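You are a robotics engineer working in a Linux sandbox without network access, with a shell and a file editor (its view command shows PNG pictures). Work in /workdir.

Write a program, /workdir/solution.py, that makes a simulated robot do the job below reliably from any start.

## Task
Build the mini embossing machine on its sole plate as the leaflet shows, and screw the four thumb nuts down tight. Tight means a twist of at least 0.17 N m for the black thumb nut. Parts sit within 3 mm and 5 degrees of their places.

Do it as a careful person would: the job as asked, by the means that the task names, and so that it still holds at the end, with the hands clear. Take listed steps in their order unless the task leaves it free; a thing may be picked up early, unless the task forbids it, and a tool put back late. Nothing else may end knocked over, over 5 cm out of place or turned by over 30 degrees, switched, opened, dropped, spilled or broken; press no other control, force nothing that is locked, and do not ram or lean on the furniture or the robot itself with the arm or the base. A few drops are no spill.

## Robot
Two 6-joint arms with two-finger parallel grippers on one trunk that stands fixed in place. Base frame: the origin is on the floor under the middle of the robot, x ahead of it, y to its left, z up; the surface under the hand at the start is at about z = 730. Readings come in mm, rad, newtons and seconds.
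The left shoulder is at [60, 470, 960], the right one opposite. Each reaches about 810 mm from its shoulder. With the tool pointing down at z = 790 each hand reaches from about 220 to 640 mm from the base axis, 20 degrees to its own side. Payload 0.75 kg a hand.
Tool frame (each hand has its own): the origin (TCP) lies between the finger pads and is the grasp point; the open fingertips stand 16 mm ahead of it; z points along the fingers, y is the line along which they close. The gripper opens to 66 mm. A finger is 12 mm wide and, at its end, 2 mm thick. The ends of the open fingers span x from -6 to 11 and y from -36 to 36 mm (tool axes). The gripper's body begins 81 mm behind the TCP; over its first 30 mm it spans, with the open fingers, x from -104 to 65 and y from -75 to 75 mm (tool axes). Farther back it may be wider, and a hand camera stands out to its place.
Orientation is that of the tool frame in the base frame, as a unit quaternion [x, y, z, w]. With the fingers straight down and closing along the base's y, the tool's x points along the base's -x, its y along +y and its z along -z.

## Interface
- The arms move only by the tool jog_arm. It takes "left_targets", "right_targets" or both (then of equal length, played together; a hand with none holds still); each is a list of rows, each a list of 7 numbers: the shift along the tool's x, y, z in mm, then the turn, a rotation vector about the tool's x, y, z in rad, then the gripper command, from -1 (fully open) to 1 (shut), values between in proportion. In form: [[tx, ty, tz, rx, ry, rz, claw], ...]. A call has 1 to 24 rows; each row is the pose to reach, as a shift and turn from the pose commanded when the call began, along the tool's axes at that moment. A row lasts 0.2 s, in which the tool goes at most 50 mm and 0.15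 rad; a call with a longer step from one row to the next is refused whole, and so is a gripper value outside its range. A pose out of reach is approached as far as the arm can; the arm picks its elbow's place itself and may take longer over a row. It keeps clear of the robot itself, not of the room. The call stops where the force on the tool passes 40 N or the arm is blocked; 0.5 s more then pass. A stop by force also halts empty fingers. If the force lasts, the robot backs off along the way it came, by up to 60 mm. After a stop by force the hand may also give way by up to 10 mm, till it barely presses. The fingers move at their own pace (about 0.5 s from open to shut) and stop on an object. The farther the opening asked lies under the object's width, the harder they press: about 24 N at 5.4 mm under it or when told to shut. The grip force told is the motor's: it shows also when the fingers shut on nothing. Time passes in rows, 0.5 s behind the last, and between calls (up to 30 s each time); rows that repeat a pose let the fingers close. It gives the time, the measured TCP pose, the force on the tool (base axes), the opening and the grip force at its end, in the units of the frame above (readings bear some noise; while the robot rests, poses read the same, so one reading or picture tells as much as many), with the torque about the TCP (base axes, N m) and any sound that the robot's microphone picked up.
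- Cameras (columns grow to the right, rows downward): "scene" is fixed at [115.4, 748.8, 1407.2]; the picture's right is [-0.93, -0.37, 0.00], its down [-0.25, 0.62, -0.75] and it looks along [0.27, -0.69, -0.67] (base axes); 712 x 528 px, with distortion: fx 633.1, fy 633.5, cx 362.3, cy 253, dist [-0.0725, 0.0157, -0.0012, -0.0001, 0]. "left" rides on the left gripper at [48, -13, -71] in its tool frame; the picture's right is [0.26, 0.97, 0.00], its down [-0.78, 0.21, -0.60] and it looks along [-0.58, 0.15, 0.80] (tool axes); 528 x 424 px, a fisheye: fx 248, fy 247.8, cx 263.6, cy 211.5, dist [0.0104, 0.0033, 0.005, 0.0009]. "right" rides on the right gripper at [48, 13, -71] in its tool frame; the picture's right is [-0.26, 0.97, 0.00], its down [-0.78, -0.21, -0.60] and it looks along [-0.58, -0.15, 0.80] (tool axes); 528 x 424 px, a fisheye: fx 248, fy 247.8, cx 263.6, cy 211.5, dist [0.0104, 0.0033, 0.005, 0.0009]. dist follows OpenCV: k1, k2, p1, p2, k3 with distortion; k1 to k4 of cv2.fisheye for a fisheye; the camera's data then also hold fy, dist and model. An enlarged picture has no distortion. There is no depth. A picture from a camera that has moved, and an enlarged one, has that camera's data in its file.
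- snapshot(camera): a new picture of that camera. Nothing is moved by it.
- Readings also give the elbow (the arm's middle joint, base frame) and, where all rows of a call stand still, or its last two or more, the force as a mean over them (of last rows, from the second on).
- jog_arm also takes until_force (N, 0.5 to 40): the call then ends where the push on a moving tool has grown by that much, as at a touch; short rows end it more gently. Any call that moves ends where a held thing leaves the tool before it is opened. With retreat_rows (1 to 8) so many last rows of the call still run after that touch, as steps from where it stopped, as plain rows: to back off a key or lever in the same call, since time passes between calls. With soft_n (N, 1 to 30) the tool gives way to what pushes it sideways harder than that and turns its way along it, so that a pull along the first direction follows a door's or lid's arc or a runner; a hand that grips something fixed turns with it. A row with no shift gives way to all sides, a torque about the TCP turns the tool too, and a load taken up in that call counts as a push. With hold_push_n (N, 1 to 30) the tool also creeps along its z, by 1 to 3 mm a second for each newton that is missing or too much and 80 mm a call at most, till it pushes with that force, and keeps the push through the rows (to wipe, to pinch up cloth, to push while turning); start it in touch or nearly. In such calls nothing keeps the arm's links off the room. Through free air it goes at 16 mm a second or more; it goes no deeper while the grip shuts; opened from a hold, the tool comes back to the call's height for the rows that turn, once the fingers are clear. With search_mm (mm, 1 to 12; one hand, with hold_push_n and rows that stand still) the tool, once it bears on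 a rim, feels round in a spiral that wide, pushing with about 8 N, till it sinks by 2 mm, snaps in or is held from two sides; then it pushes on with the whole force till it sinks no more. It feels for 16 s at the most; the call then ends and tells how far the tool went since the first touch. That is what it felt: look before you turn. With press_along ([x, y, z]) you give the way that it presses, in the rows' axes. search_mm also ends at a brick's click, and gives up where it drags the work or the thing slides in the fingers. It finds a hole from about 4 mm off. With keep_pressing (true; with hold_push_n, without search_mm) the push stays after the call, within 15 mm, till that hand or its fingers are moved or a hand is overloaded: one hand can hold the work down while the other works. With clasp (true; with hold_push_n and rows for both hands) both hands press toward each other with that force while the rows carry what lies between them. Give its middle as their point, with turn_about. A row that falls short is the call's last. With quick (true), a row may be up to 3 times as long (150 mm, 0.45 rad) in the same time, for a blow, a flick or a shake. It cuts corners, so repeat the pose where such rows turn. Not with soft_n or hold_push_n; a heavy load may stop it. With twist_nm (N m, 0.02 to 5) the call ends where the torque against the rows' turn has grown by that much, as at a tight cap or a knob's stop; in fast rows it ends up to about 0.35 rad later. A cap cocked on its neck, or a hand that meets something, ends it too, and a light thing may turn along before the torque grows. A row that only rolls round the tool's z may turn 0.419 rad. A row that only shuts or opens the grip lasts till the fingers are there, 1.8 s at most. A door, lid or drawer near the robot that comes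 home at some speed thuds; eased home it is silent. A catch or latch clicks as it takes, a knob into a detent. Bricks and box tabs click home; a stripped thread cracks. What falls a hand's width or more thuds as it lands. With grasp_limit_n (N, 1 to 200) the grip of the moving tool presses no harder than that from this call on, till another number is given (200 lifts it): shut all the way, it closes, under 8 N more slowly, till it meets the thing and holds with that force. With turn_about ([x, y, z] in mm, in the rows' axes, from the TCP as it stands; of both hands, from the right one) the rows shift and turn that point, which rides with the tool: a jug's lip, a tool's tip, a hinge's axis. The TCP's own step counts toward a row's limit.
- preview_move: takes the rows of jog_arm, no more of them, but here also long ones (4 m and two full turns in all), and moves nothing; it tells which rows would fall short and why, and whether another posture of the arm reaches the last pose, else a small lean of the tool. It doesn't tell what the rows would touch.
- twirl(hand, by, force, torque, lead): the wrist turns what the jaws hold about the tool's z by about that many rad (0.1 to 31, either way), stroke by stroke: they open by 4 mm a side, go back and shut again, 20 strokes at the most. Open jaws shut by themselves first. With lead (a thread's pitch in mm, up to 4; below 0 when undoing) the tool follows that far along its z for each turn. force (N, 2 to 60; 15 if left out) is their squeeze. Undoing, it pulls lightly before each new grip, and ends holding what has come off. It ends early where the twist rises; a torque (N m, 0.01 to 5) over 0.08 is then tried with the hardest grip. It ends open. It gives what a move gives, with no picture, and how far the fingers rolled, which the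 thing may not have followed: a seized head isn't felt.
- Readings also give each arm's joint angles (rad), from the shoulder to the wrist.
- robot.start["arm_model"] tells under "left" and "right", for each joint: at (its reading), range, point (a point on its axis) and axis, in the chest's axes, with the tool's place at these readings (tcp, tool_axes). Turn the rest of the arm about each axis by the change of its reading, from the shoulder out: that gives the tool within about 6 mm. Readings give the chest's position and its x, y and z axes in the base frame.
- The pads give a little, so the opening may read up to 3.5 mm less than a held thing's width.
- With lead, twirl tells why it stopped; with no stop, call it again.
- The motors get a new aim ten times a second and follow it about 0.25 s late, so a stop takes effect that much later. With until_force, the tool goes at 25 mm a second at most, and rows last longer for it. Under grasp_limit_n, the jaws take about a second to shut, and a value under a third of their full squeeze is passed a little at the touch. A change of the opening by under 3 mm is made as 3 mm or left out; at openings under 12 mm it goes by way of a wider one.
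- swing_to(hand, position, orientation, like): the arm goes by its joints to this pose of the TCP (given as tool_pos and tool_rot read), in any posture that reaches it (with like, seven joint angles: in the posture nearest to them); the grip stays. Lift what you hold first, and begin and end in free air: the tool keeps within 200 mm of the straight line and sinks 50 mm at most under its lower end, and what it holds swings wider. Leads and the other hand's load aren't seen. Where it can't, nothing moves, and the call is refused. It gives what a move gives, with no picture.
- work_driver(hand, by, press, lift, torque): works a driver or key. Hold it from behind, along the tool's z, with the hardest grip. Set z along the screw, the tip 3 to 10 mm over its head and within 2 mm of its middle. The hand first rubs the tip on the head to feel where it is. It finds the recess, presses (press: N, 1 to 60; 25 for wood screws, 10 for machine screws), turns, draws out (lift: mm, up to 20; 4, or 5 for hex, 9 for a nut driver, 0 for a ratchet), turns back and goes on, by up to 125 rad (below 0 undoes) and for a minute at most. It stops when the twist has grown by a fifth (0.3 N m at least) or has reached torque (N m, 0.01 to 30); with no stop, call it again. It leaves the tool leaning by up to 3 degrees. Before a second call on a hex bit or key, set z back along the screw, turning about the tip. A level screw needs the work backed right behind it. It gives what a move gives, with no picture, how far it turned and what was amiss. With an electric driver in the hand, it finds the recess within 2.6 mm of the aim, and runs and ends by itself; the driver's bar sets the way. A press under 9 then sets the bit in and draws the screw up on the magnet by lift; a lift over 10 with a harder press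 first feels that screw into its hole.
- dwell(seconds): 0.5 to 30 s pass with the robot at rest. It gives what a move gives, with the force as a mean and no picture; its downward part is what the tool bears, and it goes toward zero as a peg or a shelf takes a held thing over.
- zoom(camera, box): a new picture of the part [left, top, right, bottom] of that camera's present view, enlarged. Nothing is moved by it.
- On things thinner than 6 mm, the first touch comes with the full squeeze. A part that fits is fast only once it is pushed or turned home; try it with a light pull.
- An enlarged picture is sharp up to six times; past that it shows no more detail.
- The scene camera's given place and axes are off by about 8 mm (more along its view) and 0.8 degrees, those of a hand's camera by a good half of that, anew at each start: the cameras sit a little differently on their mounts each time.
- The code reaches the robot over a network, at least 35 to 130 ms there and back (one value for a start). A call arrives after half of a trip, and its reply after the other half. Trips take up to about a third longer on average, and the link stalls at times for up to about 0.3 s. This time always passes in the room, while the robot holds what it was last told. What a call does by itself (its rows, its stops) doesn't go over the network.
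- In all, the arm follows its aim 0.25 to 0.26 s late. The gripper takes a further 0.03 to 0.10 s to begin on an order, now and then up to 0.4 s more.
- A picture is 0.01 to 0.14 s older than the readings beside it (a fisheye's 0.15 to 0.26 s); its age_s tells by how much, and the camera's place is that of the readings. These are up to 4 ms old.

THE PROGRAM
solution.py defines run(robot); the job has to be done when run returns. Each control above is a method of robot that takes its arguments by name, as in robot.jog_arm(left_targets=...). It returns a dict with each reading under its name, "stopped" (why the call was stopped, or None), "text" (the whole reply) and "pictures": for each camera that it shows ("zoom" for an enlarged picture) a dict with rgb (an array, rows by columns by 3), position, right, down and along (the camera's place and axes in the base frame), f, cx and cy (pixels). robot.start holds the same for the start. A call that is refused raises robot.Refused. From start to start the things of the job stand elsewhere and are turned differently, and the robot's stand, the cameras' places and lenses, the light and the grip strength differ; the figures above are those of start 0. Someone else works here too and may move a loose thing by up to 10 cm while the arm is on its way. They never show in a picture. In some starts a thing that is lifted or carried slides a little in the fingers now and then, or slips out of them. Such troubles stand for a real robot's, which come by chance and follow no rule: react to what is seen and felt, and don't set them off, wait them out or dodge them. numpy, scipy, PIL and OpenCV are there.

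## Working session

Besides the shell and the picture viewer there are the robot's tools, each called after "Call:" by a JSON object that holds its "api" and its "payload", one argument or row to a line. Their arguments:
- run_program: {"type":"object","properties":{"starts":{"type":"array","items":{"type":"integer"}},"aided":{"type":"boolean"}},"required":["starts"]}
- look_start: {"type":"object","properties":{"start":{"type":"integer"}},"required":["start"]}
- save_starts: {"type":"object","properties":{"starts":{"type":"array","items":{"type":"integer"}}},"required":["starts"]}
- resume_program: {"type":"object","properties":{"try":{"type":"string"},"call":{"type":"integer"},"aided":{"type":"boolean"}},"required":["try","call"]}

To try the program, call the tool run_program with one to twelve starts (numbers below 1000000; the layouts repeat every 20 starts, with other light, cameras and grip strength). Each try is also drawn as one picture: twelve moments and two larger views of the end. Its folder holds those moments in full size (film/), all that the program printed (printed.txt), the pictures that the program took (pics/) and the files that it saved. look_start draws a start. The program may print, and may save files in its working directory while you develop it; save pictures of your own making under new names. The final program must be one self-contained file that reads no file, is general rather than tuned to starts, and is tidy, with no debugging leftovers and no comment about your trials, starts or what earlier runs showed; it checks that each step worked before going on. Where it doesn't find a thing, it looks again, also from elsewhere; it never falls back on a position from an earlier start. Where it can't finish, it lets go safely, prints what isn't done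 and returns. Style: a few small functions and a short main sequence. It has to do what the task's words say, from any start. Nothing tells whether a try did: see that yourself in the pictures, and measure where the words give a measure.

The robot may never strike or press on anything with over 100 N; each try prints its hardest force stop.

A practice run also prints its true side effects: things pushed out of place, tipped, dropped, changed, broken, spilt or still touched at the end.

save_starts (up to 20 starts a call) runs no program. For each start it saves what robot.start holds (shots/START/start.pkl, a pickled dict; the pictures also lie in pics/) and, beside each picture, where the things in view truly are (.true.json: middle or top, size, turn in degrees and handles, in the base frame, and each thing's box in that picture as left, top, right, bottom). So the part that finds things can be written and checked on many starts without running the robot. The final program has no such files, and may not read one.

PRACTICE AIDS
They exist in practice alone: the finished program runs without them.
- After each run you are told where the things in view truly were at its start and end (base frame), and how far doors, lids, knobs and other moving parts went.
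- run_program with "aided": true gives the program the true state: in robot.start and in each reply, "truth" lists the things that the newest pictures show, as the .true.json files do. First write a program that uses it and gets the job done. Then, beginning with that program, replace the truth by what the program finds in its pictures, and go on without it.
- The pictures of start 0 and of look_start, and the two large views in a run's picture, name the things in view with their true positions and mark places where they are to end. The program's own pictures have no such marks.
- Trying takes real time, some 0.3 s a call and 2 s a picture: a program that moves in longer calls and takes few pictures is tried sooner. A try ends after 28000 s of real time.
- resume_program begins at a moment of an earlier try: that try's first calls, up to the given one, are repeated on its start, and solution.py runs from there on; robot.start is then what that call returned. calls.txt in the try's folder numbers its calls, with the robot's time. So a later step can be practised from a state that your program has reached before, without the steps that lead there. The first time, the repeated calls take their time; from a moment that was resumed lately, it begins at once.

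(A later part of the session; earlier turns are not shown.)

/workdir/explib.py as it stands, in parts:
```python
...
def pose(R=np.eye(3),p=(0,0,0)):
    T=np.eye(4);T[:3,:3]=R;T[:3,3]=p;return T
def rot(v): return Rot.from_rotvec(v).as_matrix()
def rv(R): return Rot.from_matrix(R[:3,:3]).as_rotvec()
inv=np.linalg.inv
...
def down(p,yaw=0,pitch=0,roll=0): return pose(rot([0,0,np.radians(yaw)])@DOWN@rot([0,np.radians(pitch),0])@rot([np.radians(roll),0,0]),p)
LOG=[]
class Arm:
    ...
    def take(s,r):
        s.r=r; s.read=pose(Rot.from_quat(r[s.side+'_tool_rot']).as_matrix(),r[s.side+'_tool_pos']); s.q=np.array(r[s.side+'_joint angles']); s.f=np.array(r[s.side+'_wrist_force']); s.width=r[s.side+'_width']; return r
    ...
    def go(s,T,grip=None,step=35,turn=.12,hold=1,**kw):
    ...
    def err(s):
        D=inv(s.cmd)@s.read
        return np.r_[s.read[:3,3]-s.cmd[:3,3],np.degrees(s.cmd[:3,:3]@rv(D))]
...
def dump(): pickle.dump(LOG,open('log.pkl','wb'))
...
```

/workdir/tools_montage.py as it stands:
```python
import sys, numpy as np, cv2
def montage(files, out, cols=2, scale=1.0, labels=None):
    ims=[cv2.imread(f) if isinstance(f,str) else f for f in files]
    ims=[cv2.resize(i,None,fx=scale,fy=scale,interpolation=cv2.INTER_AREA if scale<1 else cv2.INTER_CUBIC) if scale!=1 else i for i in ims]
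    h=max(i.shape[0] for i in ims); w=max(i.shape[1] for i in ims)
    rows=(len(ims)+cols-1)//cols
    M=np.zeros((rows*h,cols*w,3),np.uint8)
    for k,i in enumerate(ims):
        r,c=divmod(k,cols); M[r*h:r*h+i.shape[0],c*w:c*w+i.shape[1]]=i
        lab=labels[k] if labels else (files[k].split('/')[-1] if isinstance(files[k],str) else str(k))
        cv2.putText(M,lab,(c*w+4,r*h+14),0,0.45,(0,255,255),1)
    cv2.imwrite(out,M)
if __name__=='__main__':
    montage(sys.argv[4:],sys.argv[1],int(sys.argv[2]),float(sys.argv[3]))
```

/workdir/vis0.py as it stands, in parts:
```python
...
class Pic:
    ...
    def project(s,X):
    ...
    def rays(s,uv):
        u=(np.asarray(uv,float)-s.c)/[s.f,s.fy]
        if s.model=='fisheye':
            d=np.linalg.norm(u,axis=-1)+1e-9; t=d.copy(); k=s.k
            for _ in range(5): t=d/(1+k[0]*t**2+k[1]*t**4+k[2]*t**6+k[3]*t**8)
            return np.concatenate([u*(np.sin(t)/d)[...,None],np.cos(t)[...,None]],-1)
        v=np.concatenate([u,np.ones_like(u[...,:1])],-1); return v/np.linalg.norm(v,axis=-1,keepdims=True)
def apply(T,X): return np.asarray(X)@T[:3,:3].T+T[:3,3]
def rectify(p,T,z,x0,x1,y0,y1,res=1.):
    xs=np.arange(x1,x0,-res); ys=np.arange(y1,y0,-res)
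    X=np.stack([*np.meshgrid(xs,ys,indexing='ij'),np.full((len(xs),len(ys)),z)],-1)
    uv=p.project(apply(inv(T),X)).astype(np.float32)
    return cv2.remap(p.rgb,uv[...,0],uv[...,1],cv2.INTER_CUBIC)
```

View /workdir/tmp/m.png

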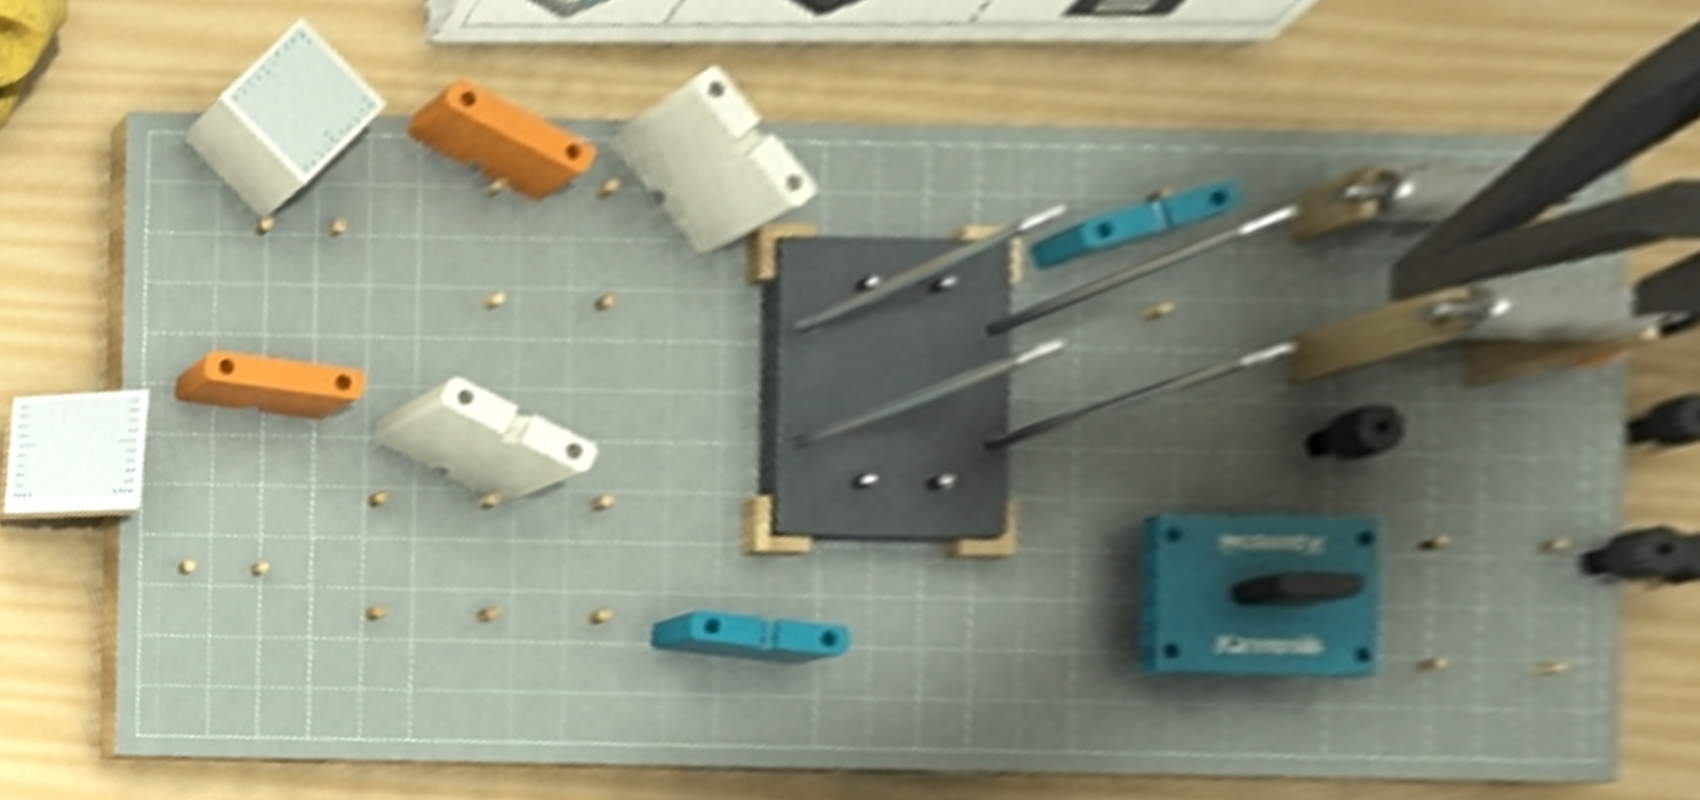

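```bash
cd /workdir; cat >> vis0.py <<'EOF'

def ridges(p):
    rgb=p.rgb.astype(np.float32)
    g=cv2.GaussianBlur(np.log(rgb.mean(2)+25),(0,0),1.1)
    D=lambda a,i,j: cv2.Sobel(a,cv2.CV_32F,i,j,ksize=3,scale=1/8 if i+j==1 else 1/4)
    gx,gy,xx,yy,xy=D(g,1,0),D(g,0,1),D(g,2,0),D(g,0,2),D(g,1,1)
    lam=(xx+yy)/2-np.hypot((xx-yy)/2,xy)
    w=np.clip(-lam,0,.02)
    nrm=np.hypot(yy-xx,2*xy)+1e-9
    a=.5*np.arctan2(cv2.GaussianBlur(-2*xy/nrm*w*w,(0,0),2.5),cv2.GaussianBlur((yy-xx)/nrm*w*w,(0,0),2.5))
    nx,ny=np.cos(a),np.sin(a)
    curv=xx*nx*nx+2*xy*nx*ny+yy*ny*ny
    t=-(gx*nx+gy*ny)/np.minimum(curv,-1e-6)
    sm=cv2.GaussianBlur(rgb,(0,0),2)
    flat=cv2.GaussianBlur(g,(0,0),2.5); slope=np.hypot(D(flat,1,0),D(flat,0,1))
    ok=(curv<-.003)&(np.abs(t)*np.maximum(np.abs(nx),np.abs(ny))<.5)&(sm[...,0]<1.2*sm[...,2])&(sm[...,0]>.7*sm[...,2])&(sm.mean(2)>45)&(slope<.015)
    ok[:3]=ok[-3:]=False; ok[:,:3]=ok[:,-3:]=False
    n,lab,st,_=cv2.connectedComponentsWithStats(ok.astype(np.uint8),connectivity=8)
    ok&=(st[:,4]>=6)[lab]
    v,u=np.nonzero(ok); n=np.c_[nx[ok],ny[ok]]
    return np.c_[u,v]+t[ok][:,None]*n,n
PITCH=25.
def grid_pose(p,T,origin,pts=None,verbose=False):
    """T: camera pose guess in world; origin: a grid crossing (x,y,z)."""
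    uv,n=pts if pts is not None else ridges(p)
    r=p.rays(uv); tang=p.rays(uv+n[:,::-1]*[1,-1])-r; tang/=np.linalg.norm(tang,axis=1)[:,None]; m=np.cross(r,tang)
    R=T[:3,:3].copy(); c=T[:3,3]-origin
    d=r@R.T; keep=d[:,2]<-.45
    X=c+d*(c[2]/-d[:,2])[:,None]; keep&=(np.abs(X[:,0])<185)&(np.abs(X[:,1])<400)
    r,m,uv=r[keep],m[keep],uv[keep]
    for s in [.15,.12,.1,.07,.05,.04,.03,.03]:
        M=m@R.T; d=r@R.T
        e=M[:,:2]/np.sqrt(1-d[:,:2]**2); k=np.abs(e).argmin(1); i=np.arange(len(k)); e=e[i,k]
        J=np.cross(M,np.eye(3)[k])/np.sqrt(1-d[i,k]**2)[:,None]; w=1/(1+(e/s)**2)**2
        R=rot(-np.linalg.solve(J.T@(J*w[:,None])+np.eye(3)*2,J.T@(w*e)))@R
    d=r@R.T; k=1-k; v=d[i,k]/-d[:,2]; w=w*d[:,2]**4
    hs=c[2]+np.arange(-25,25,.5)
    Z=np.stack([np.exp(2j*np.pi*hs[:,None]*v[k==a]/PITCH)@w[k==a] for a in (0,1)],1)
    b=np.abs(Z).sum(1).argmax(); ph=-np.angle(Z[b])/2/np.pi*PITCH
    c=np.r_[c[:2]+(ph-c[:2]+PITCH/2)%PITCH-PITCH/2,hs[b]]
    w0=(np.abs(e)<.2)
    for s in [5,3,2,1.2,.8,.5,.5,.5]:
        d=r@R.T; L=c[2]/-d[:,2]; X=c+d*L[:,None]; x=X[i,k]; res=x-np.round(x/PITCH)*PITCH
        g=np.eye(3)[k]-np.eye(3)[2]*(d[i,k]/d[:,2])[:,None]
        sc=p.f/(L*np.linalg.norm(g,axis=1))
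        J=np.c_[g,np.cross(X-c,g)]*sc[:,None]; e=res*sc
        w=w0*(np.abs(X[:,0])<153)*(np.abs(X[:,1])<353)/(1+(e/s)**2)**2
        H=J.T@(J*w[:,None])+np.diag([.01]*3+[100]*3); x=-np.linalg.solve(H,J.T@(w*e)); c=c+x[:3]; R=rot(x[3:])@R
    good=w>.25
    return pose(R,c+origin),dict(n=good.sum(),tot=len(w),rms=np.sqrt(np.mean(e[good]**2)),sd=np.sqrt(np.diag(inv(H)))*.4,uv=uv,good=good,X=X,k=k)
EOF
cat > t1.py <<'EOF'
import pickle,cv2,time
from vis0 import *
from tools_montage import montage
np.set_printoptions(precision=2,suppress=True,linewidth=200)
import json
ims=[]
for s in range(20):
    d=pickle.load(open(f'shots/{s}/start.pkl','rb'))
    th=sum([json.load(open(f'shots/{s}/pics/000_{c}.true.json'))['things'] for c in ('scene','left','right')],[])
    h=[t for t in th if 'hood' in t['name']][0]['centre']; org=np.array([h[0]+75,h[1]+175,747])
    for c in ('left','right'):
        p=Pic(d['pictures'][c]); t=time.time()
        T,info=grid_pose(p,p.T,org)
        print(s,c,info['n'],info['tot'],round(info['rms'],2),T[:3,3]-p.T[:3,3],np.degrees(rv(T@inv(p.T))),info['sd'][:3],round(time.time()-t,2))
        im=p.rgb[:,:,::-1].copy()
        for (u,v),g in zip(info['uv'],info['good']): im[int(round(v)),int(round(u))]=(0,255,0) if g else (0,0,255)
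        if s in (0,8,14,16): ims.append(im[:300])
montage(ims,'tmp/m.png',2,1.3)
EOF
python3 t1.py
```

```text
0 left 1581 3379 0.26 [ -1.81 -20.32   3.11] [-0.46 -0.71 -2.42] [0.37 0.31 0.11] 0.05
0 right 1672 3148 0.24 [  5.78 -29.83   0.2 ] [-1.58  1.14  0.01] [0.23 0.16 0.06] 0.04
1 left 1085 3244 0.25 [-0.34 -9.73 12.39] [-1.34  1.78 -2.17] [0.31 0.35 0.22] 0.04
1 right 1366 2523 0.23 [ 1.29 -7.8  -5.35] [-1.22 -0.09  1.25] [0.18 0.22 0.13] 0.03
2 left 647 2869 0.27 [-12.2  -36.66  -7.92] [ 2.3  -0.59 -3.18] [0.59 0.44 0.33] 0.04
2 right 1251 2765 0.22 [-3.61 -3.39  4.85] [5.08 1.58 0.52] [0.18 0.19 0.14] 0.03
3 left 1636 3654 0.24 [15.87 -7.72  3.43] [-4.09 -0.34  1.78] [0.33 0.2  0.15] 0.04
3 right 1227 2747 0.24 [-4.71 25.31 -1.87] [ 2.   -0.49  0.77] [0.3  0.28 0.17] 0.04
4 left 669 3052 0.27 [ 0.89 29.88  9.62] [ 5.93  2.23 -2.93] [0.3  0.43 0.24] 0.04
4 right 729 1793 0.23 [ 0.13 -3.19  7.32] [-0.22  0.66  0.86] [0.45 0.46 0.35] 0.03
5 left 1288 2392 0.25 [-3.61 32.13 10.59] [-3.59  3.22 -4.02] [0.35 0.33 0.21] 0.03
5 right 1549 2854 0.24 [ -5.27 -16.88  -5.77] [ 3.16 -2.82  0.28] [0.26 0.22 0.14] 0.04
6 left 1807 3147 0.24 [-0.68 26.54 -8.04] [ 2.62 -3.68 -1.87] [0.25 0.23 0.12] 0.04
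6 right 1425 2700 0.24 [-2.75 -3.15  2.75] [ 0.03  0.94 -0.51] [0.26 0.18 0.14] 0.03
7 left 1475 2992 0.24 [10.91 31.1  -6.29] [ 4.53  0.59 -1.98] [0.2  0.24 0.13] 0.04
7 right 1424 2649 0.22 [20.97 -0.08  6.12] [ 3.53  1.97 -1.24] [0.26 0.17 0.15] 0.03
8 left 2160 4546 0.25 [ 2.24  0.88 -0.32] [-0.8   0.57 -1.14] [0.17 0.13 0.05] 0.05
8 right 1382 2721 0.24 [-0.62 -0.08 -0.24] [-1.3   1.46 -0.79] [0.33 0.22 0.09] 0.03
9 left 640 1921 0.25 [42.97 16.66  7.07] [ 0.42 -0.79 -2.2 ] [0.66 0.44 0.45] 0.03
9 right 1039 2019 0.23 [11.28 12.26 -9.11] [-2.03 -5.45 -2.03] [0.48 0.34 0.35] 0.03
10 left 1139 2940 0.25 [-1.51 50.22  0.62] [ 0.92 -0.25 -2.01] [0.35 0.59 0.3 ] 0.04
10 right 1691 2788 0.22 [-3.29  5.21 -3.25] [-0.65 -2.71  0.6 ] [0.18 0.14 0.12] 0.03
11 left 1735 3254 0.24 [-15.44  49.95  -3.69] [ 3.14 -1.92 -3.58] [0.22 0.24 0.13] 0.04
11 right 1721 4004 0.23 [-16.08  -3.82   4.37] [-2.17  0.94 -0.96] [0.18 0.14 0.06] 0.04
12 left 1648 3061 0.25 [5.39 5.63 2.37] [1.1  2.57 1.83] [0.23 0.2  0.11] 0.03
12 right 915 3217 0.29 [7.07 3.98 3.51] [ 2.    0.98 -1.82] [0.4  0.21 0.21] 0.04
13 left 1013 3076 0.28 [-4.87 -0.56 -4.79] [ 5.77 -1.42  2.13] [0.27 0.27 0.17] 0.04
13 right 885 2614 0.27 [-2.4  -5.   -0.28] [ 0.28 -0.93 -1.36] [0.21 0.31 0.2 ] 0.03
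14 left 609 2366 0.26 [-13.19  27.14   5.78] [ 1.02 -4.24 -4.8 ] [0.51 1.07 0.36] 0.03
14 right 1387 2789 0.22 [-1.58 24.51  1.15] [-0.2  -0.59 -0.44] [0.25 0.37 0.18] 0.03
15 left 952 3405 0.27 [-17.2   -3.2   -7.24] [-1.42 -1.93  3.05] [0.5  0.37 0.34] 0.04
15 right 1700 3364 0.22 [21.08 21.41  3.37] [ 3.78  2.22 -0.36] [0.28 0.12 0.11] 0.04
16 left 1130 3141 0.25 [-1.79 -6.49  0.02] [ 0.4  -1.59 -0.36] [0.23 0.21 0.16] 0.04
16 right 1345 2333 0.21 [ 9.35 30.38  7.92] [-0.54 -3.92  0.97] [0.25 0.18 0.16] 0.03
17 left 2260 4551 0.23 [-12.25  15.93  -0.29] [ 1.16 -5.66 -1.08] [0.18 0.14 0.07] 0.04
17 right 1360 3170 0.24 [ 1.74 21.07  0.68] [-1.86  1.48  1.68] [0.27 0.21 0.12] 0.04
18 left 606 3096 0.23 [ 12.54 -10.94   5.9 ] [ 4.87  2.38 -2.46] [0.56 0.64 0.43] 0.04
18 right 1198 2104 0.21 [-2.41 20.3   6.95] [1.78 1.38 0.35] [0.26 0.23 0.16] 0.03
19 left 956 3689 0.24 [  8.12  19.5  -15.46] [ 3.57 -0.08  1.67] [0.27 0.32 0.21] 0.04
19 right 1140 2232 0.23 [-2.16 22.54  6.37] [ 2.18  1.21 -1.67] [0.32 0.3  0.19] 0.03
```

View /workdir/tmp/m.png

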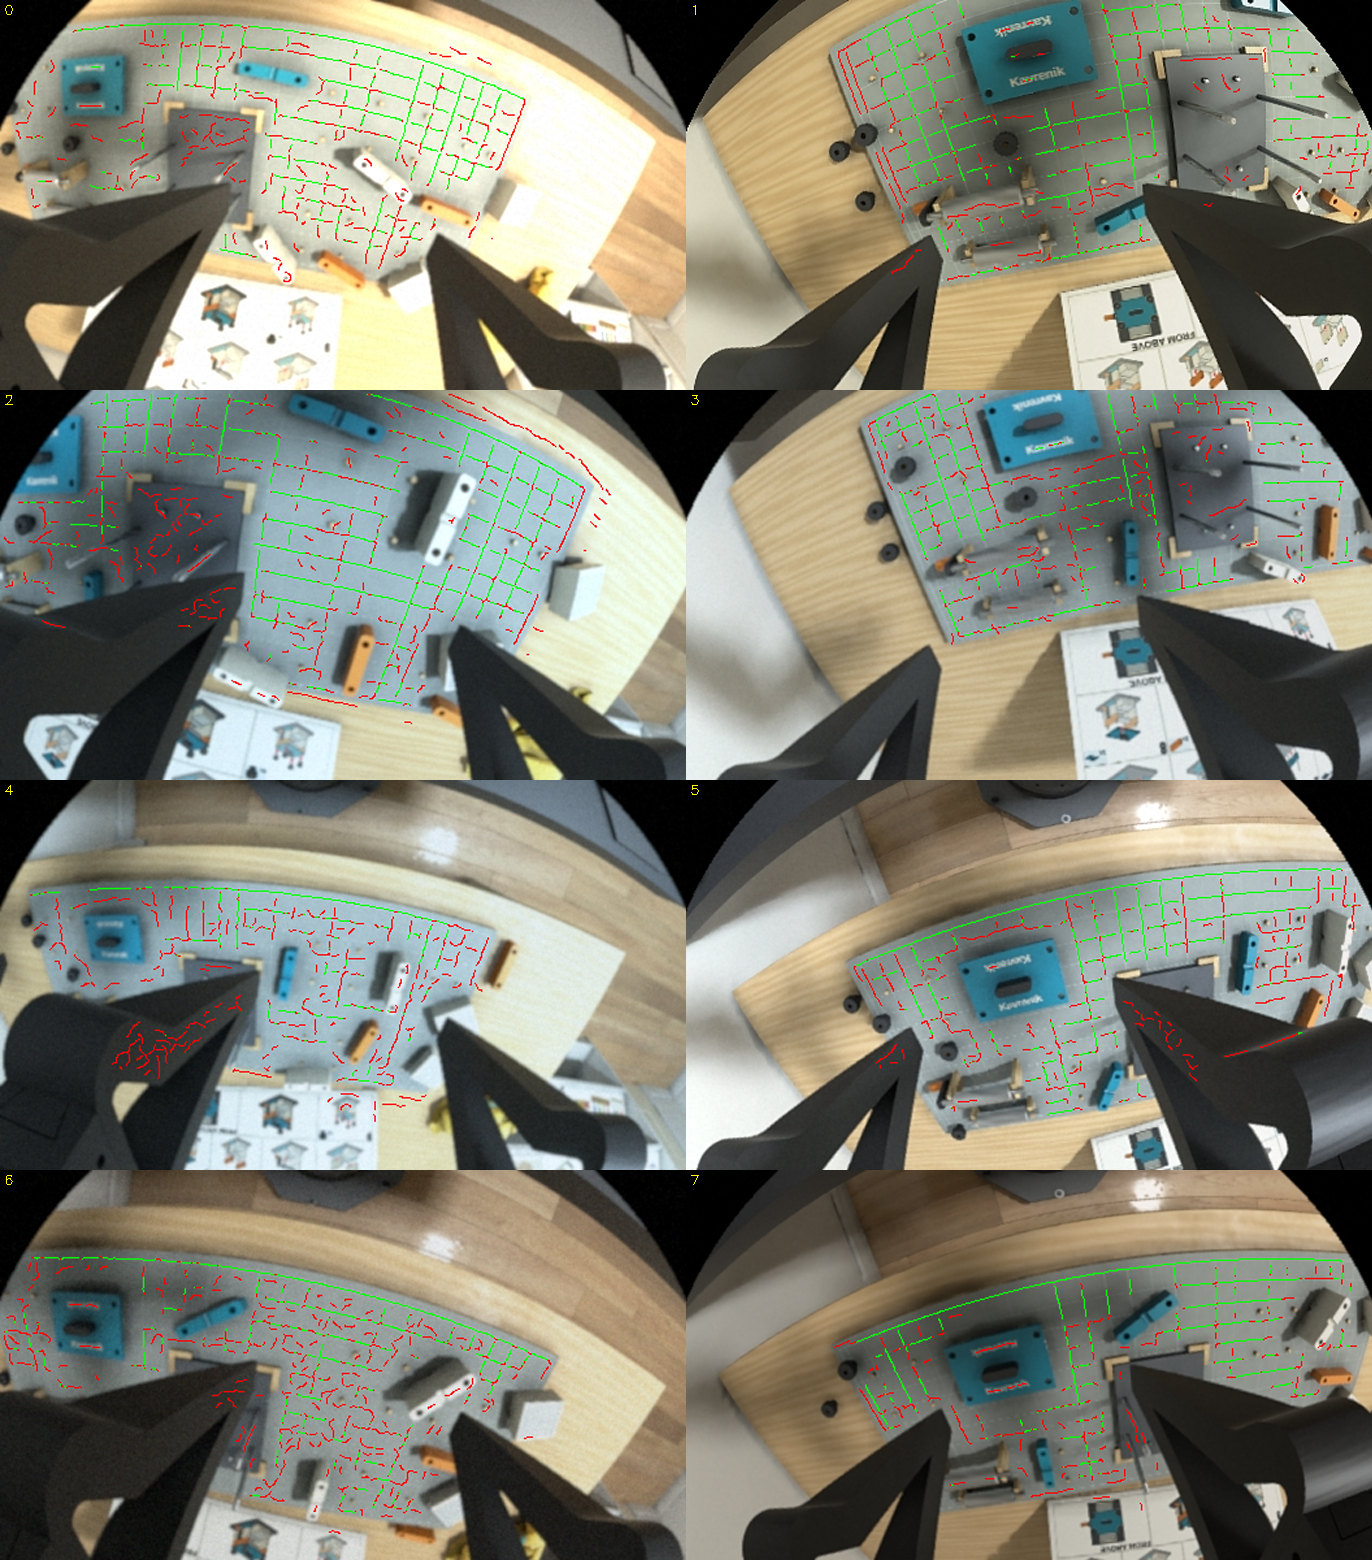

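```bash
cd /workdir; cat > t2.py <<'EOF'
import pickle,cv2,time
from vis0 import *
from tools_montage import montage
np.set_printoptions(precision=2,suppress=True,linewidth=200)
log=pickle.load(open('runs/004_start0/log.pkl','rb'))
org=np.array([390,5,747.]); ims=[]
for i,l in enumerate(log):
    if l['box'] is not None: continue
    p=Pic(l['pic'])
    try: T,info=grid_pose(p,p.T,org)
    except Exception as e: print(i,e); continue
    E=T@inv(p.T)
    print(i,l['tag'],l['side'],info['n'],info['tot'],round(info['rms'],2),p.T[:3,3],T[:3,3]-p.T[:3,3],np.degrees(rv(E)),info['sd'][:3],l['q'])
    if i in(24,26,28,0):
        a=rectify(p,T,747,230,560,-380,200,.7)[:,:,::-1].copy()
        for x in np.arange(240,541,25):
            for y in np.arange(-345,200,25): cv2.circle(a,(int(round((200-y)/.7)),int(round((560-x)/.7))),1,(0,0,255),-1)
        ims.append(a)
montage(ims,'tmp/m.png',2,1)
EOF
python3 t2.py
```

```text
0 plate left 2368 4507 0.24 [283.  -28.9 985.9] [-3.56  4.38  2.55] [-0.66 -0.74 -2.49] [0.11 0.06 0.05] [ 1.06  0.81  0.    0.8  -0.    1.54  1.06]
2 plate left 2631 5121 0.24 [297.3  73.6 970.4] [1.69 2.46 2.69] [-0.55 -0.65 -2.56] [0.08 0.07 0.04] [ 0.99  0.6   0.    1.22 -0.    1.35  0.2 ]
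4 plate left 1996 4049 0.23 [379.6 137.5 971.9] [ 4.36 -2.54  2.42] [-0.18 -0.57 -2.53] [0.1  0.07 0.04] [ 0.85  0.6   0.    1.23 -0.    1.35 -0.72]
6 plate left 2237 4652 0.24 [ 363.9   57.3 1007.9] [2.24 2.67 1.25] [-0.97 -0.7  -2.29] [0.13 0.09 0.04] [0.88 1.07 0.   0.26 0.12 2.01 0.12]
8 teal left 1817 3795 0.26 [389.7 268.1 839.7] [ 4.05 -2.63  3.3 ] [ 0.04 -1.19 -2.62] [0.03 0.03 0.02] [ 0.61  0.47  0.    1.94  0.24  0.55 -1.41]
10 cream left 919 2120 0.24 [483.6 271.7 849. ] [3.7  2.29 1.7 ] [-0.14 -1.27 -2.39] [0.1  0.09 0.06] [ 0.43  0.7   0.    1.45  0.23  0.82 -0.83]
12 cream left 1478 2956 0.26 [433.3 133.6 845.7] [-4.2   3.17  1.19] [ 0.36 -0.85 -2.69] [0.07 0.04 0.04] [ 0.67  0.67  0.    1.56 -0.18  0.56  1.1 ]
14 orange left 153 1529 0.16 [536.9 298.5 801. ] [-3.16  9.51 -6.35] [-4.97 -3.39  0.39] [0.17 0.23 0.28] [ 0.28  0.84  0.    1.38  0.56  0.61 -0.89]
16 bed left 0 47 nan [590.4 377.8 816.9] [ 11.78  10.92 -25.  ] [-0.61  0.77  0.56] [4. 4. 4.] [ 0.15  1.04  0.    0.9   0.24  1.09 -0.72]
18 bed left 0 57 nan [589.3 233.3 820.4] [  7.23  -7.74 -25.  ] [ 0.12 15.29 -6.28] [4. 4. 4.] [ 0.35  0.98  0.    1.03 -0.04  0.83  1.03]
20 bed left 0 0 nan [596.6 151.  847.3] [ -6.6   4.  -25. ] [-0.  0. -0.] [4. 4. 4.] [ 0.47  1.22  0.    0.44 -0.01  1.09  0.68]
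22 bed left 0 0 nan [624.4 256.7 824.4] [ -9.4  -1.7 -25. ] [ 0.  0. -0.] [4. 4. 4.] [ 0.31  1.22  0.    0.51  0.35  1.04 -0.59]
24 hood right 2282 3303 0.23 [ 232.9 -254.6  932.7] [ 6.85 -2.27  1.56] [-1.78  0.76  0.3 ] [0.07 0.07 0.06] [ 0.88  0.1   0.    2.15 -0.    0.87 -0.16]
26 hood right 1246 2576 0.21 [ 200.  -141.7  929.5] [ 4.48 -4.76  1.48] [-2.02  0.68  0.24] [0.09 0.16 0.15] [ 1.03  0.23  0.    1.99 -0.01  0.92  1.04]
28 rollers right 2271 3256 0.22 [ 352.9 -223.8  932.3] [ 3.38 -4.45  0.45] [-1.46  1.08  0.24] [0.08 0.08 0.03] [0.6  0.35 0.   1.79 0.   1.   0.59]
30 rollers right 2430 3463 0.2 [ 402.5 -350.8  924.5] [ 5.55 -0.89  0.79] [-1.37  1.13  0.31] [0.06 0.07 0.04] [ 0.41  0.35  0.    1.82  0.    0.99 -0.81]
32 nut right 1021 1619 0.23 [ 323.4 -372.7  856.7] [ 2.92 -4.34  0.64] [-0.82  1.54  0.47] [0.07 0.07 0.09] [0.26 0.31 0.   2.2  0.01 0.65 0.24]
34 nut right 240 307 0.13 [ 332.6 -488.4  825.4] [-18.46   1.26 -35.13] [16.93  0.02 -1.08] [2.82 1.35 0.78] [-0.09  0.3   0.    2.37  0.82  0.45 -1.88]
numpy/_core/fromnumeric.py:3860: RuntimeWarning: Mean of empty slice.
  return _methods._mean(a, axis=axis, dtype=dtype,
numpy/_core/_methods.py:144: RuntimeWarning: invalid value encountered in scalar divide
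  ret = ret.dtype.type(ret / rcount)
```

View /workdir/tmp/m.png

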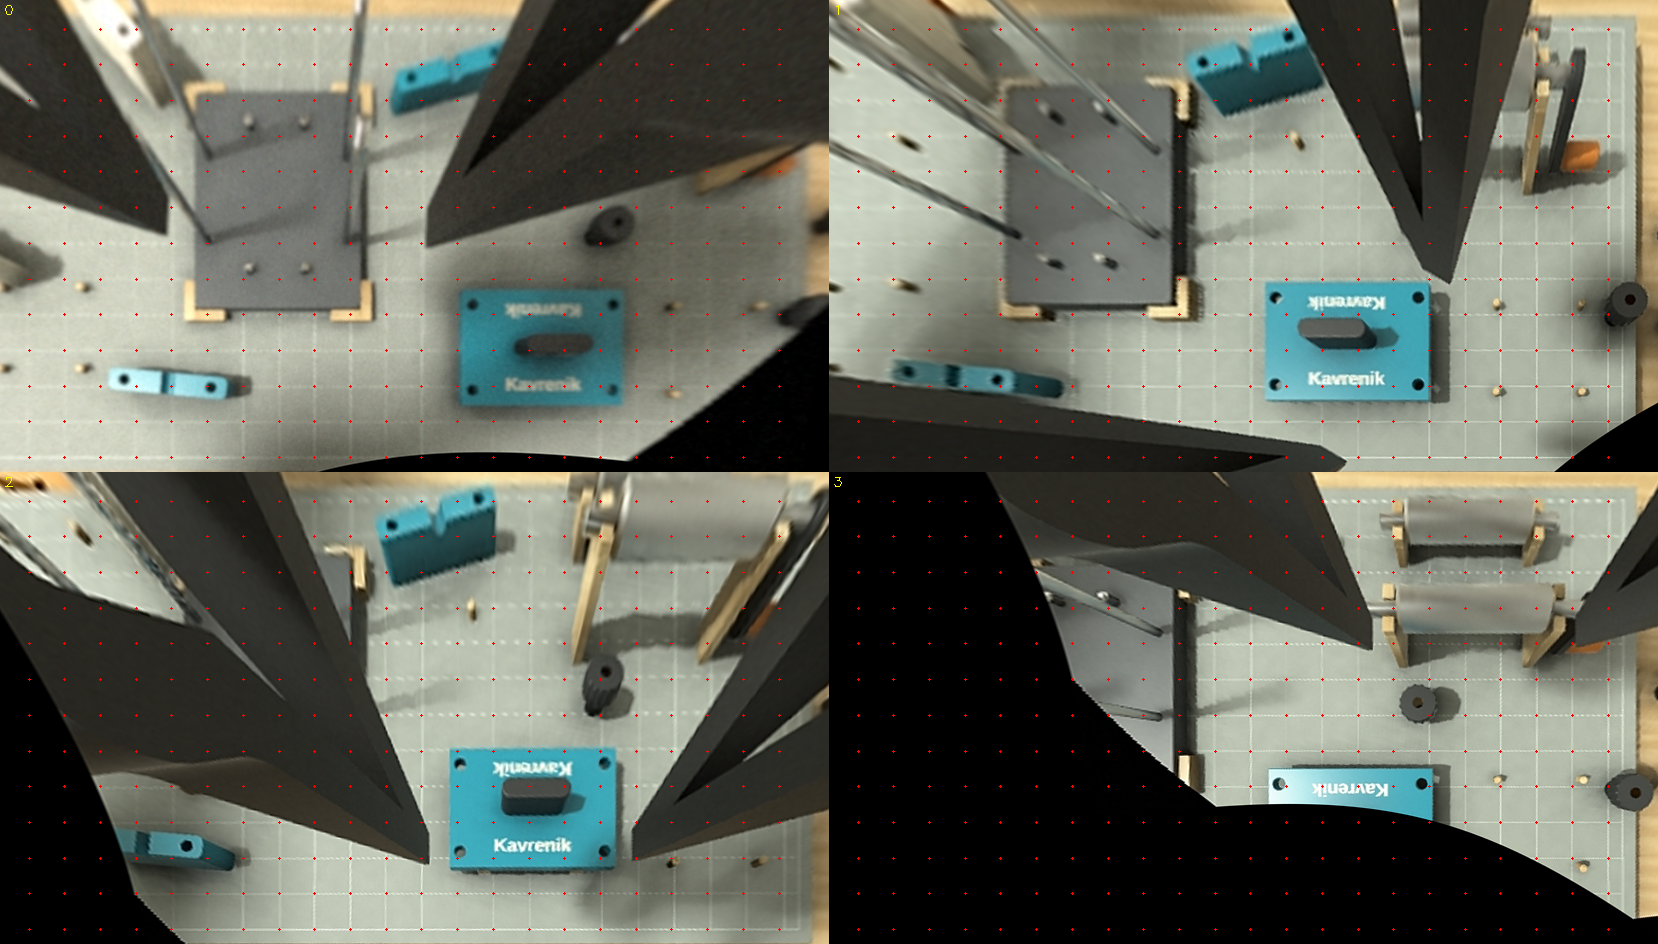

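```bash
cd /workdir; python3 - <<'EOF'
import pickle,json,numpy as np
np.set_printoptions(precision=1,suppress=True,linewidth=200)
for s in range(20):
    d=pickle.load(open(f'shots/{s}/start.pkl','rb'))
    th=sum([json.load(open(f'shots/{s}/pics/000_{c}.true.json'))['things'] for c in ('scene','left','right')],[])
    h=[t for t in th if 'hood' in t['name']][0]['centre']; P=np.array([h[0]+100,h[1]+175])
    out=[]
    for side in ('left','right'):
        m=d['arm_model'][side]; pt=np.array(m['point'])
        out+=[pt[1],round(np.linalg.norm(pt[1,:2]-P)),np.round([np.linalg.norm(pt[3]-pt[1]),np.linalg.norm(pt[5]-pt[3]),np.linalg.norm(m['tcp']-pt[5])])]
    far=max((min(np.linalg.norm(np.array(t['centre'][:2])-d['arm_model'][k]['point'][1][:2]) for k in('left','right')),t['name']) for t in th if 'board' not in t['name'] and 'plate' not in t['name'])
    print(s,P,*out,round(far[0]),far[1])
EOF
```

```text
0 [415.   5.] [ 60. 470.   0.] 585 [306. 300. 200.] [  60. -470.    0.] 593 [306. 300. 200.] 581 cream bearing block
1 [515.   5.] [ 60. 470.   0.] 651 [306. 300. 200.] [  60. -470.    0.] 658 [306. 300. 200.] 731 teal bearing block
2 [515.   5.] [ 60. 470.   0.] 651 [306. 300. 200.] [  60. -470.    0.] 658 [306. 300. 200.] 715 cream bearing block
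3 [465. -45.] [ 60. 470.   0.] 655 [306. 300. 200.] [  60. -470.    0.] 587 [306. 300. 200.] 636 cream bearing block
4 [515. -95.] [ 60. 470.   0.] 725 [306. 300. 200.] [  60. -470.    0.] 590 [306. 300. 200.] 679 cream bearing block
5 [465.   5.] [ 60. 470.   0.] 617 [306. 300. 200.] [  60. -470.    0.] 624 [306. 300. 200.] 612 cream bearing block
6 [465.   5.] [ 60. 470.   0.] 617 [306. 300. 200.] [  60. -470.    0.] 624 [306. 300. 200.] 628 cream bearing block
7 [515.   5.] [ 60. 470.   0.] 651 [306. 300. 200.] [  60. -470.    0.] 658 [306. 300. 200.] 640 teal bearing block
8 [415. -95.] [ 60. 470.   0.] 667 [306. 300. 200.] [  60. -470.    0.] 516 [306. 300. 200.] 653 cream bearing block
9 [515.   5.] [ 60. 470.   0.] 651 [306. 300. 200.] [  60. -470.    0.] 658 [306. 300. 200.] 625 teal bearing block
10 [515.   5.] [ 60. 470.   0.] 651 [306. 300. 200.] [  60. -470.    0.] 658 [306. 300. 200.] 730 cream bearing block
11 [465.   5.] [ 60. 470.   0.] 617 [306. 300. 200.] [  60. -470.    0.] 624 [306. 300. 200.] 662 teal bearing block
12 [465. -45.] [ 60. 470.   0.] 655 [306. 300. 200.] [  60. -470.    0.] 587 [306. 300. 200.] 680 cream bearing block
13 [515.   5.] [ 60. 470.   0.] 651 [306. 300. 200.] [  60. -470.    0.] 658 [306. 300. 200.] 718 teal bearing block
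14 [515.   5.] [ 60. 470.   0.] 651 [306. 300. 200.] [  60. -470.    0.] 658 [306. 300. 200.] 659 teal bearing block
15 [465.   5.] [ 60. 470.   0.] 617 [306. 300. 200.] [  60. -470.    0.] 624 [306. 300. 200.] 586 teal bearing block
16 [515.   5.] [ 60. 470.   0.] 651 [306. 300. 200.] [  60. -470.    0.] 658 [306. 300. 200.] 633 orange bearing block
17 [465.   5.] [ 60. 470.   0.] 617 [306. 300. 200.] [  60. -470.    0.] 624 [306. 300. 200.] 611 cream bearing block
18 [515. -45.] [ 60. 470.   0.] 687 [306. 300. 200.] [  60. -470.    0.] 623 [306. 300. 200.] 656 cream bearing block
19 [515.   5.] [ 60. 470.   0.] 651 [306. 300. 200.] [  60. -470.    0.] 658 [306. 300. 200.] 647 teal bearing block
```

```bash
cd /workdir; cat >> explib.py <<'EOF'

UP,FORE,HAND,BEND=305.9,300.,200.,0.1974
def ik(side,T):
    """joint angles (6) for tool poses T (...,4,4), wrist distance"""
    sg=1 if side=='right' else -1
    R=T[...,:3,:3]; w=T[...,:3,3]-HAND*R[...,2]-[60,-470*sg,960]
    az=np.arctan2(w[...,1],w[...,0]); r=np.hypot(w[...,0],w[...,1]); d=np.linalg.norm(w,axis=-1)
    bend=np.arccos(np.clip((d*d-UP**2-FORE**2)/(2*UP*FORE),-1,1))
    el=np.arctan2(w[...,2],r)+np.arctan2(FORE*np.sin(bend),UP+FORE*np.cos(bend))
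    fe=el-bend
    F=np.stack([np.cos(fe)*np.cos(az),np.cos(fe)*np.sin(az),np.sin(fe)],-1); Y=np.stack([-np.sin(az),np.cos(az),0*az],-1); D=np.cross(Y,F)
    dot=lambda a,b:(a*b).sum(-1)
    z=R[...,2]
    q6=np.arccos(np.clip(dot(z,F),-1,1)); q5=np.arctan2(dot(z,Y),dot(z,D)); q7=np.arctan2(dot(R[...,1],F),-dot(R[...,0],F))
    return np.stack([sg*az,np.pi/2-BEND-el,bend+BEND,sg*q5,q6,sg*q7],-1),d
def q7(q): return [float(x) for x in np.insert(q,2,0)]
def swing(A,T,like=True):
    q,d=ik(A.side,T)
    r=A.take(A.robot.swing_to(hand=A.side,position=T[:3,3].tolist(),orientation=Rot.from_matrix(T[:3,:3]).as_quat().tolist(),**({'like':q7(q)} if like else {})))
    A.cmd=T.copy(); return r
EOF
python3 - <<'EOF'
import pickle
from explib import *
log=pickle.load(open('runs/004_start0/log.pkl','rb'))
for l in log[::2]:
    q,d=ik(l['side'],l['read']); print(l['side'],np.delete(l['q'],2),np.round((q-np.delete(l['q'],2))*1000),round(d))
EOF
cat > solution.py <<'EOF'
import sys; sys.path.insert(0,'/workdir')
from explib import *
from vis0 import Pic,apply
def run(robot):
    L,R=Arm(robot,'left'),Arm(robot,'right')
    sc=Pic(robot.start['pictures']['scene'])
    t=time.time(); r=swing(R,down([300,-400,1000])); print(r['text'][:300],time.time()-t,R.err())
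    c=np.array([430,200,950.])
    view=c-sc.T[:3,3]; view/=np.linalg.norm(view)
    z=np.cross([0,0,1],view); z/=np.linalg.norm(z)
    if z[0]<0: z=-z
    for nm,x,g in (('front',-view,-1),('front shut',-view,1),('side',np.cross(view,z),-1),('back',view,-1),('diag',(np.cross(view,z)-view)/2**.5,-1)):
        T=pose(np.c_[x,np.cross(z,x),z],c+z*60)
        q,d=ik('left',T); print(nm,q,d)
        try:
            t=time.time(); r=swing(L,T); print(r['time_s'],time.time()-t,L.err(),L.q)
        except robot.Refused as e: print(e); continue
        L.go(T,grip=g,hold=3)
        uv=sc.project(apply(inv(sc.T),c-z*10))
        for b in (110,):
            p=robot.zoom(camera='scene',box=[uv[0]-b,uv[1]-b*.74,uv[0]+b,uv[1]+b*.74])['pictures']['zoom']
            LOG.append(dict(tag=nm,pic=p,read=L.read.copy(),width=L.width))
    dump()
EOF
```

```text
left [ 1.06  0.81  0.8  -0.    1.54  1.06] [ 1. -1. -0. -1.  3.  1.] 579
left [ 0.99  0.6   1.22 -0.    1.35  0.2 ] [-0. -5.  5. -1. -3. -0.] 528
left [ 0.85  0.6   1.23 -0.    1.35 -0.72] [ 0. -2.  1.  2.  1. -0.] 528
left [0.88 1.07 0.26 0.12 2.01 0.12] [  1. -17.  31.  -2. -16.  -0.] 605
left [ 0.61  0.47  1.94  0.24  0.55 -1.41] [ 0. -3.  3.  3. -1. -2.] 389
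left [ 0.43  0.7   1.45  0.23  0.82 -0.83] [-0. -4.  4.  3. -2. -2.] 490
left [ 0.67  0.67  1.56 -0.18  0.56  1.1 ] [ 1. -3.  3. -2. -1.  4.] 471
left [ 0.28  0.84  1.38  0.56  0.61 -0.89] [-0. -3.  4.  2. -1. -1.] 503
left [ 0.15  1.04  0.9   0.24  1.09 -0.72] [ 0. -4.  4. -0. -2.  1.] 568
left [ 0.35  0.98  1.03 -0.04  0.83  1.03] [-0. -2.  3. -0. -2. -0.] 554
left [ 0.47  1.22  0.44 -0.01  1.09  0.68] [-0. -4.  6.  1. -2.  2.] 601
left [ 0.31  1.22  0.51  0.35  1.04 -0.59] [ 0. -5. 10.  1. -4.  0.] 598
right [ 0.88  0.1   2.15 -0.    0.87 -0.16] [ 0. -4.  4.  3. -2. -1.] 339
right [ 1.03  0.23  1.99 -0.01  0.92  1.04] [ 0. -2.  1. -3.  1.  2.] 379
right [0.6  0.35 1.79 0.   1.   0.59] [ 1. -2.  2. -2. -1.  5.] 424
right [ 0.41  0.35  1.82  0.    0.99 -0.81] [-0. -3.  2.  1. -2.  2.] 416
right [0.26 0.31 2.2  0.01 0.65 0.24] [-0. -3.  2.  1. -1.  0.] 325
right [-0.09  0.3   2.37  0.82  0.45 -1.88] [-1. -4.  2. -1.  0.  1.] 283
```

Call:
{"api": "run_program", "payload": {
  "starts": [0]
}}

```text
start 0: the program ran to its end; ended at 19 s after 16 calls; force stops 0; side effects: none; picture: runs/005_start0/film.png
truly, at the start (base frame, mm): teal bearing block middle [291.0, 74.0, 757.0], turned -5.0 degrees; teal bearing block middle [495.0, -109.0, 757.0], turned 16.0 degrees; cream bearing block middle [515.0, 108.0, 768.0], turned -50.0 degrees; cream bearing block middle [379.0, 214.0, 768.0], turned 155.0 degrees; orange bearing block middle [530.0, 201.0, 759.0], turned -26.0 degrees; orange bearing block middle [409.0, 311.0, 759.0], turned -7.0 degrees; plain steel roller middle [506.0, -245.0, 769.0], turned -90.0 degrees; roller with crank middle [435.0, -261.0, 780.0], turned -90.0 degrees; cream feed bed middle [537.0, 308.0,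 762.0], turned -135.0 degrees; cream feed bed middle [372.0, 404.0, 754.0], turned 86.0 degrees; teal machine hood middle [315.0, -170.0, 768.0], turned -90.0 degrees; black thumb nut middle [342.0, -401.0, 740.0], turned 149.0 degrees; black thumb nut middle [410.0, -397.0, 740.0], turned 100.0 degrees; black thumb nut middle [394.0, -214.0, 757.0], turned -91.0 degrees; black thumb nut middle [338.0, -349.0, 757.0], turned 78.0 degrees; sole plate middle [415.0, 5.0, 802.0], turned -90.0 degrees
truly, at the end (base frame, mm): teal bearing block middle [291.0, 74.0, 757.0], turned -5.0 degrees; teal bearing block middle [495.0, -109.0, 757.0], turned 16.0 degrees; cream bearing block middle [515.0, 108.0, 768.0], turned -50.0 degrees; cream bearing block middle [379.0, 214.0, 768.0], turned 155.0 degrees; orange bearing block middle [530.0, 201.0, 759.0], turned -26.0 degrees; orange bearing block middle [409.0, 311.0, 759.0], turned -7.0 degrees; plain steel roller middle [506.0, -245.0, 769.0], turned -90.0 degrees; roller with crank middle [435.0, -261.0, 780.0], turned -90.0 degrees; cream feed bed middle [537.0, 308.0, 762.0], turned -135.0 degrees; cream feed bed middle [372.0, 404.0, 754.0], turned 86.0 degrees; teal machine hood middle [315.0, -170.0, 768.0], turned -90.0 degrees; black thumb nut middle [342.0, -401.0, 740.0], turned 149.0 degrees; black thumb nut middle [410.0, -397.0, 740.0], turned 100.0 degrees; black thumb nut middle [394.0, -214.0, 757.0], turned -91.0 degrees; black thumb nut middle [338.0, -349.0, 757.0], turned 78.0 degrees; sole plate middle [415.0, 5.0, 802.0], turned -90.0 degrees
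time_s: 1.6
left_tool_pos: [319.6, 153.0, 1050.2]
left_tool_rot: [0.001, 1.0, 0.005, -0.004]
left_wrist_force: [-1.1, 2.4, -2.3]
left_moment: [-0.21, -0.11, 0.0]
left_width: 65.9
left_grasp_force: 0.0
left_joint angles: [0.885, 0.18, 0.0, 1.374, 0.0, 1.602, 0.883]
left_elbow: [130.9, 382.9, 1244.0]
 0.99039626121521 [ 0.4   1.6  -4.7  -0.34  1.49 -0.23]
front [ 0.94  0.6   1.8  -1.65  1.5   0.21] 420.97363987233075
4.2 1.8071787357330322 [ 0.35  1.66 -2.   -0.35  0.18  0.79] [ 0.94  0.61  0.    1.79 -1.64  1.5   0.21]
front shut [ 0.94  0.6   1.8  -1.65  1.5   0.21] 420.97363987233075
6.4 0.6014692783355713 [ 0.25  1.56 -2.5  -0.19  0.3   0.76] [ 0.94  0.61  0.    1.8  -1.64  1.5   0.21]
side [ 0.94  0.6   1.8  -1.65  1.5  -1.36] 420.97363987233075
10.2 1.1844723224639893 [-0.05  1.06 -4.2   0.04  0.36  0.27] [ 0.94  0.61  0.    1.8  -1.65  1.49 -1.35]
back [ 0.94  0.6   1.8  -1.65  1.5  -2.93] 420.97363987233075
14.1 1.158459186553955 [-0.05  1.26 -5.2   0.35  0.66  0.27] [ 0.94  0.61  0.    1.8  -1.65  1.49 -2.93]
diag [ 0.94  0.6   1.8  -1.65  1.5  -0.57] 420.97363987233075
18.0 1.5742721557617188 [-0.05  0.96 -5.6   0.69  0.86  0.05] [ 0.94  0.61  0.    1.8  -1.65  1.49 -0.58]
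```

```bash
cd /workdir; cat > t3.py <<'EOF'
import pickle,cv2
from vis0 import *
from tools_montage import montage
log=pickle.load(open('runs/005_start0/log.pkl','rb'))
ims=[]
for l in log[:4]:
    p=Pic(l['pic']); T=inv(p.T)@l['read']; k=2.8
    a=np.arange(-140,140,1/k) if l['tag']=='side' else np.arange(-110,110,1/k); z=np.arange(-190,40,1/k)
    Z,A=np.meshgrid(z,a,indexing='ij')
    X=np.stack([A,0*A,Z] if l['tag']=='side' else [0*A,A,Z],-1)
    uv=p.project(apply(T,X)).astype(np.float32)
    im=cv2.remap(p.rgb,uv[...,0],uv[...,1],cv2.INTER_CUBIC)[:,:,::-1]
    im=(255*(im/255.)**.6).astype(np.uint8).copy()
    for u in range(-140,141,20):
        for v in range(-180,41,20):
            cv2.circle(im,(int((u-a[0])*k),int((v-z[0])*k)),2 if u*v else 3,(0,0,255) if u*v else (0,255,0),-1)
    ims.append(im)
montage(ims,'tmp/m.png',2,1,[l['tag'] for l in log])
EOF
python3 t3.py
```

```text
(no output)
```

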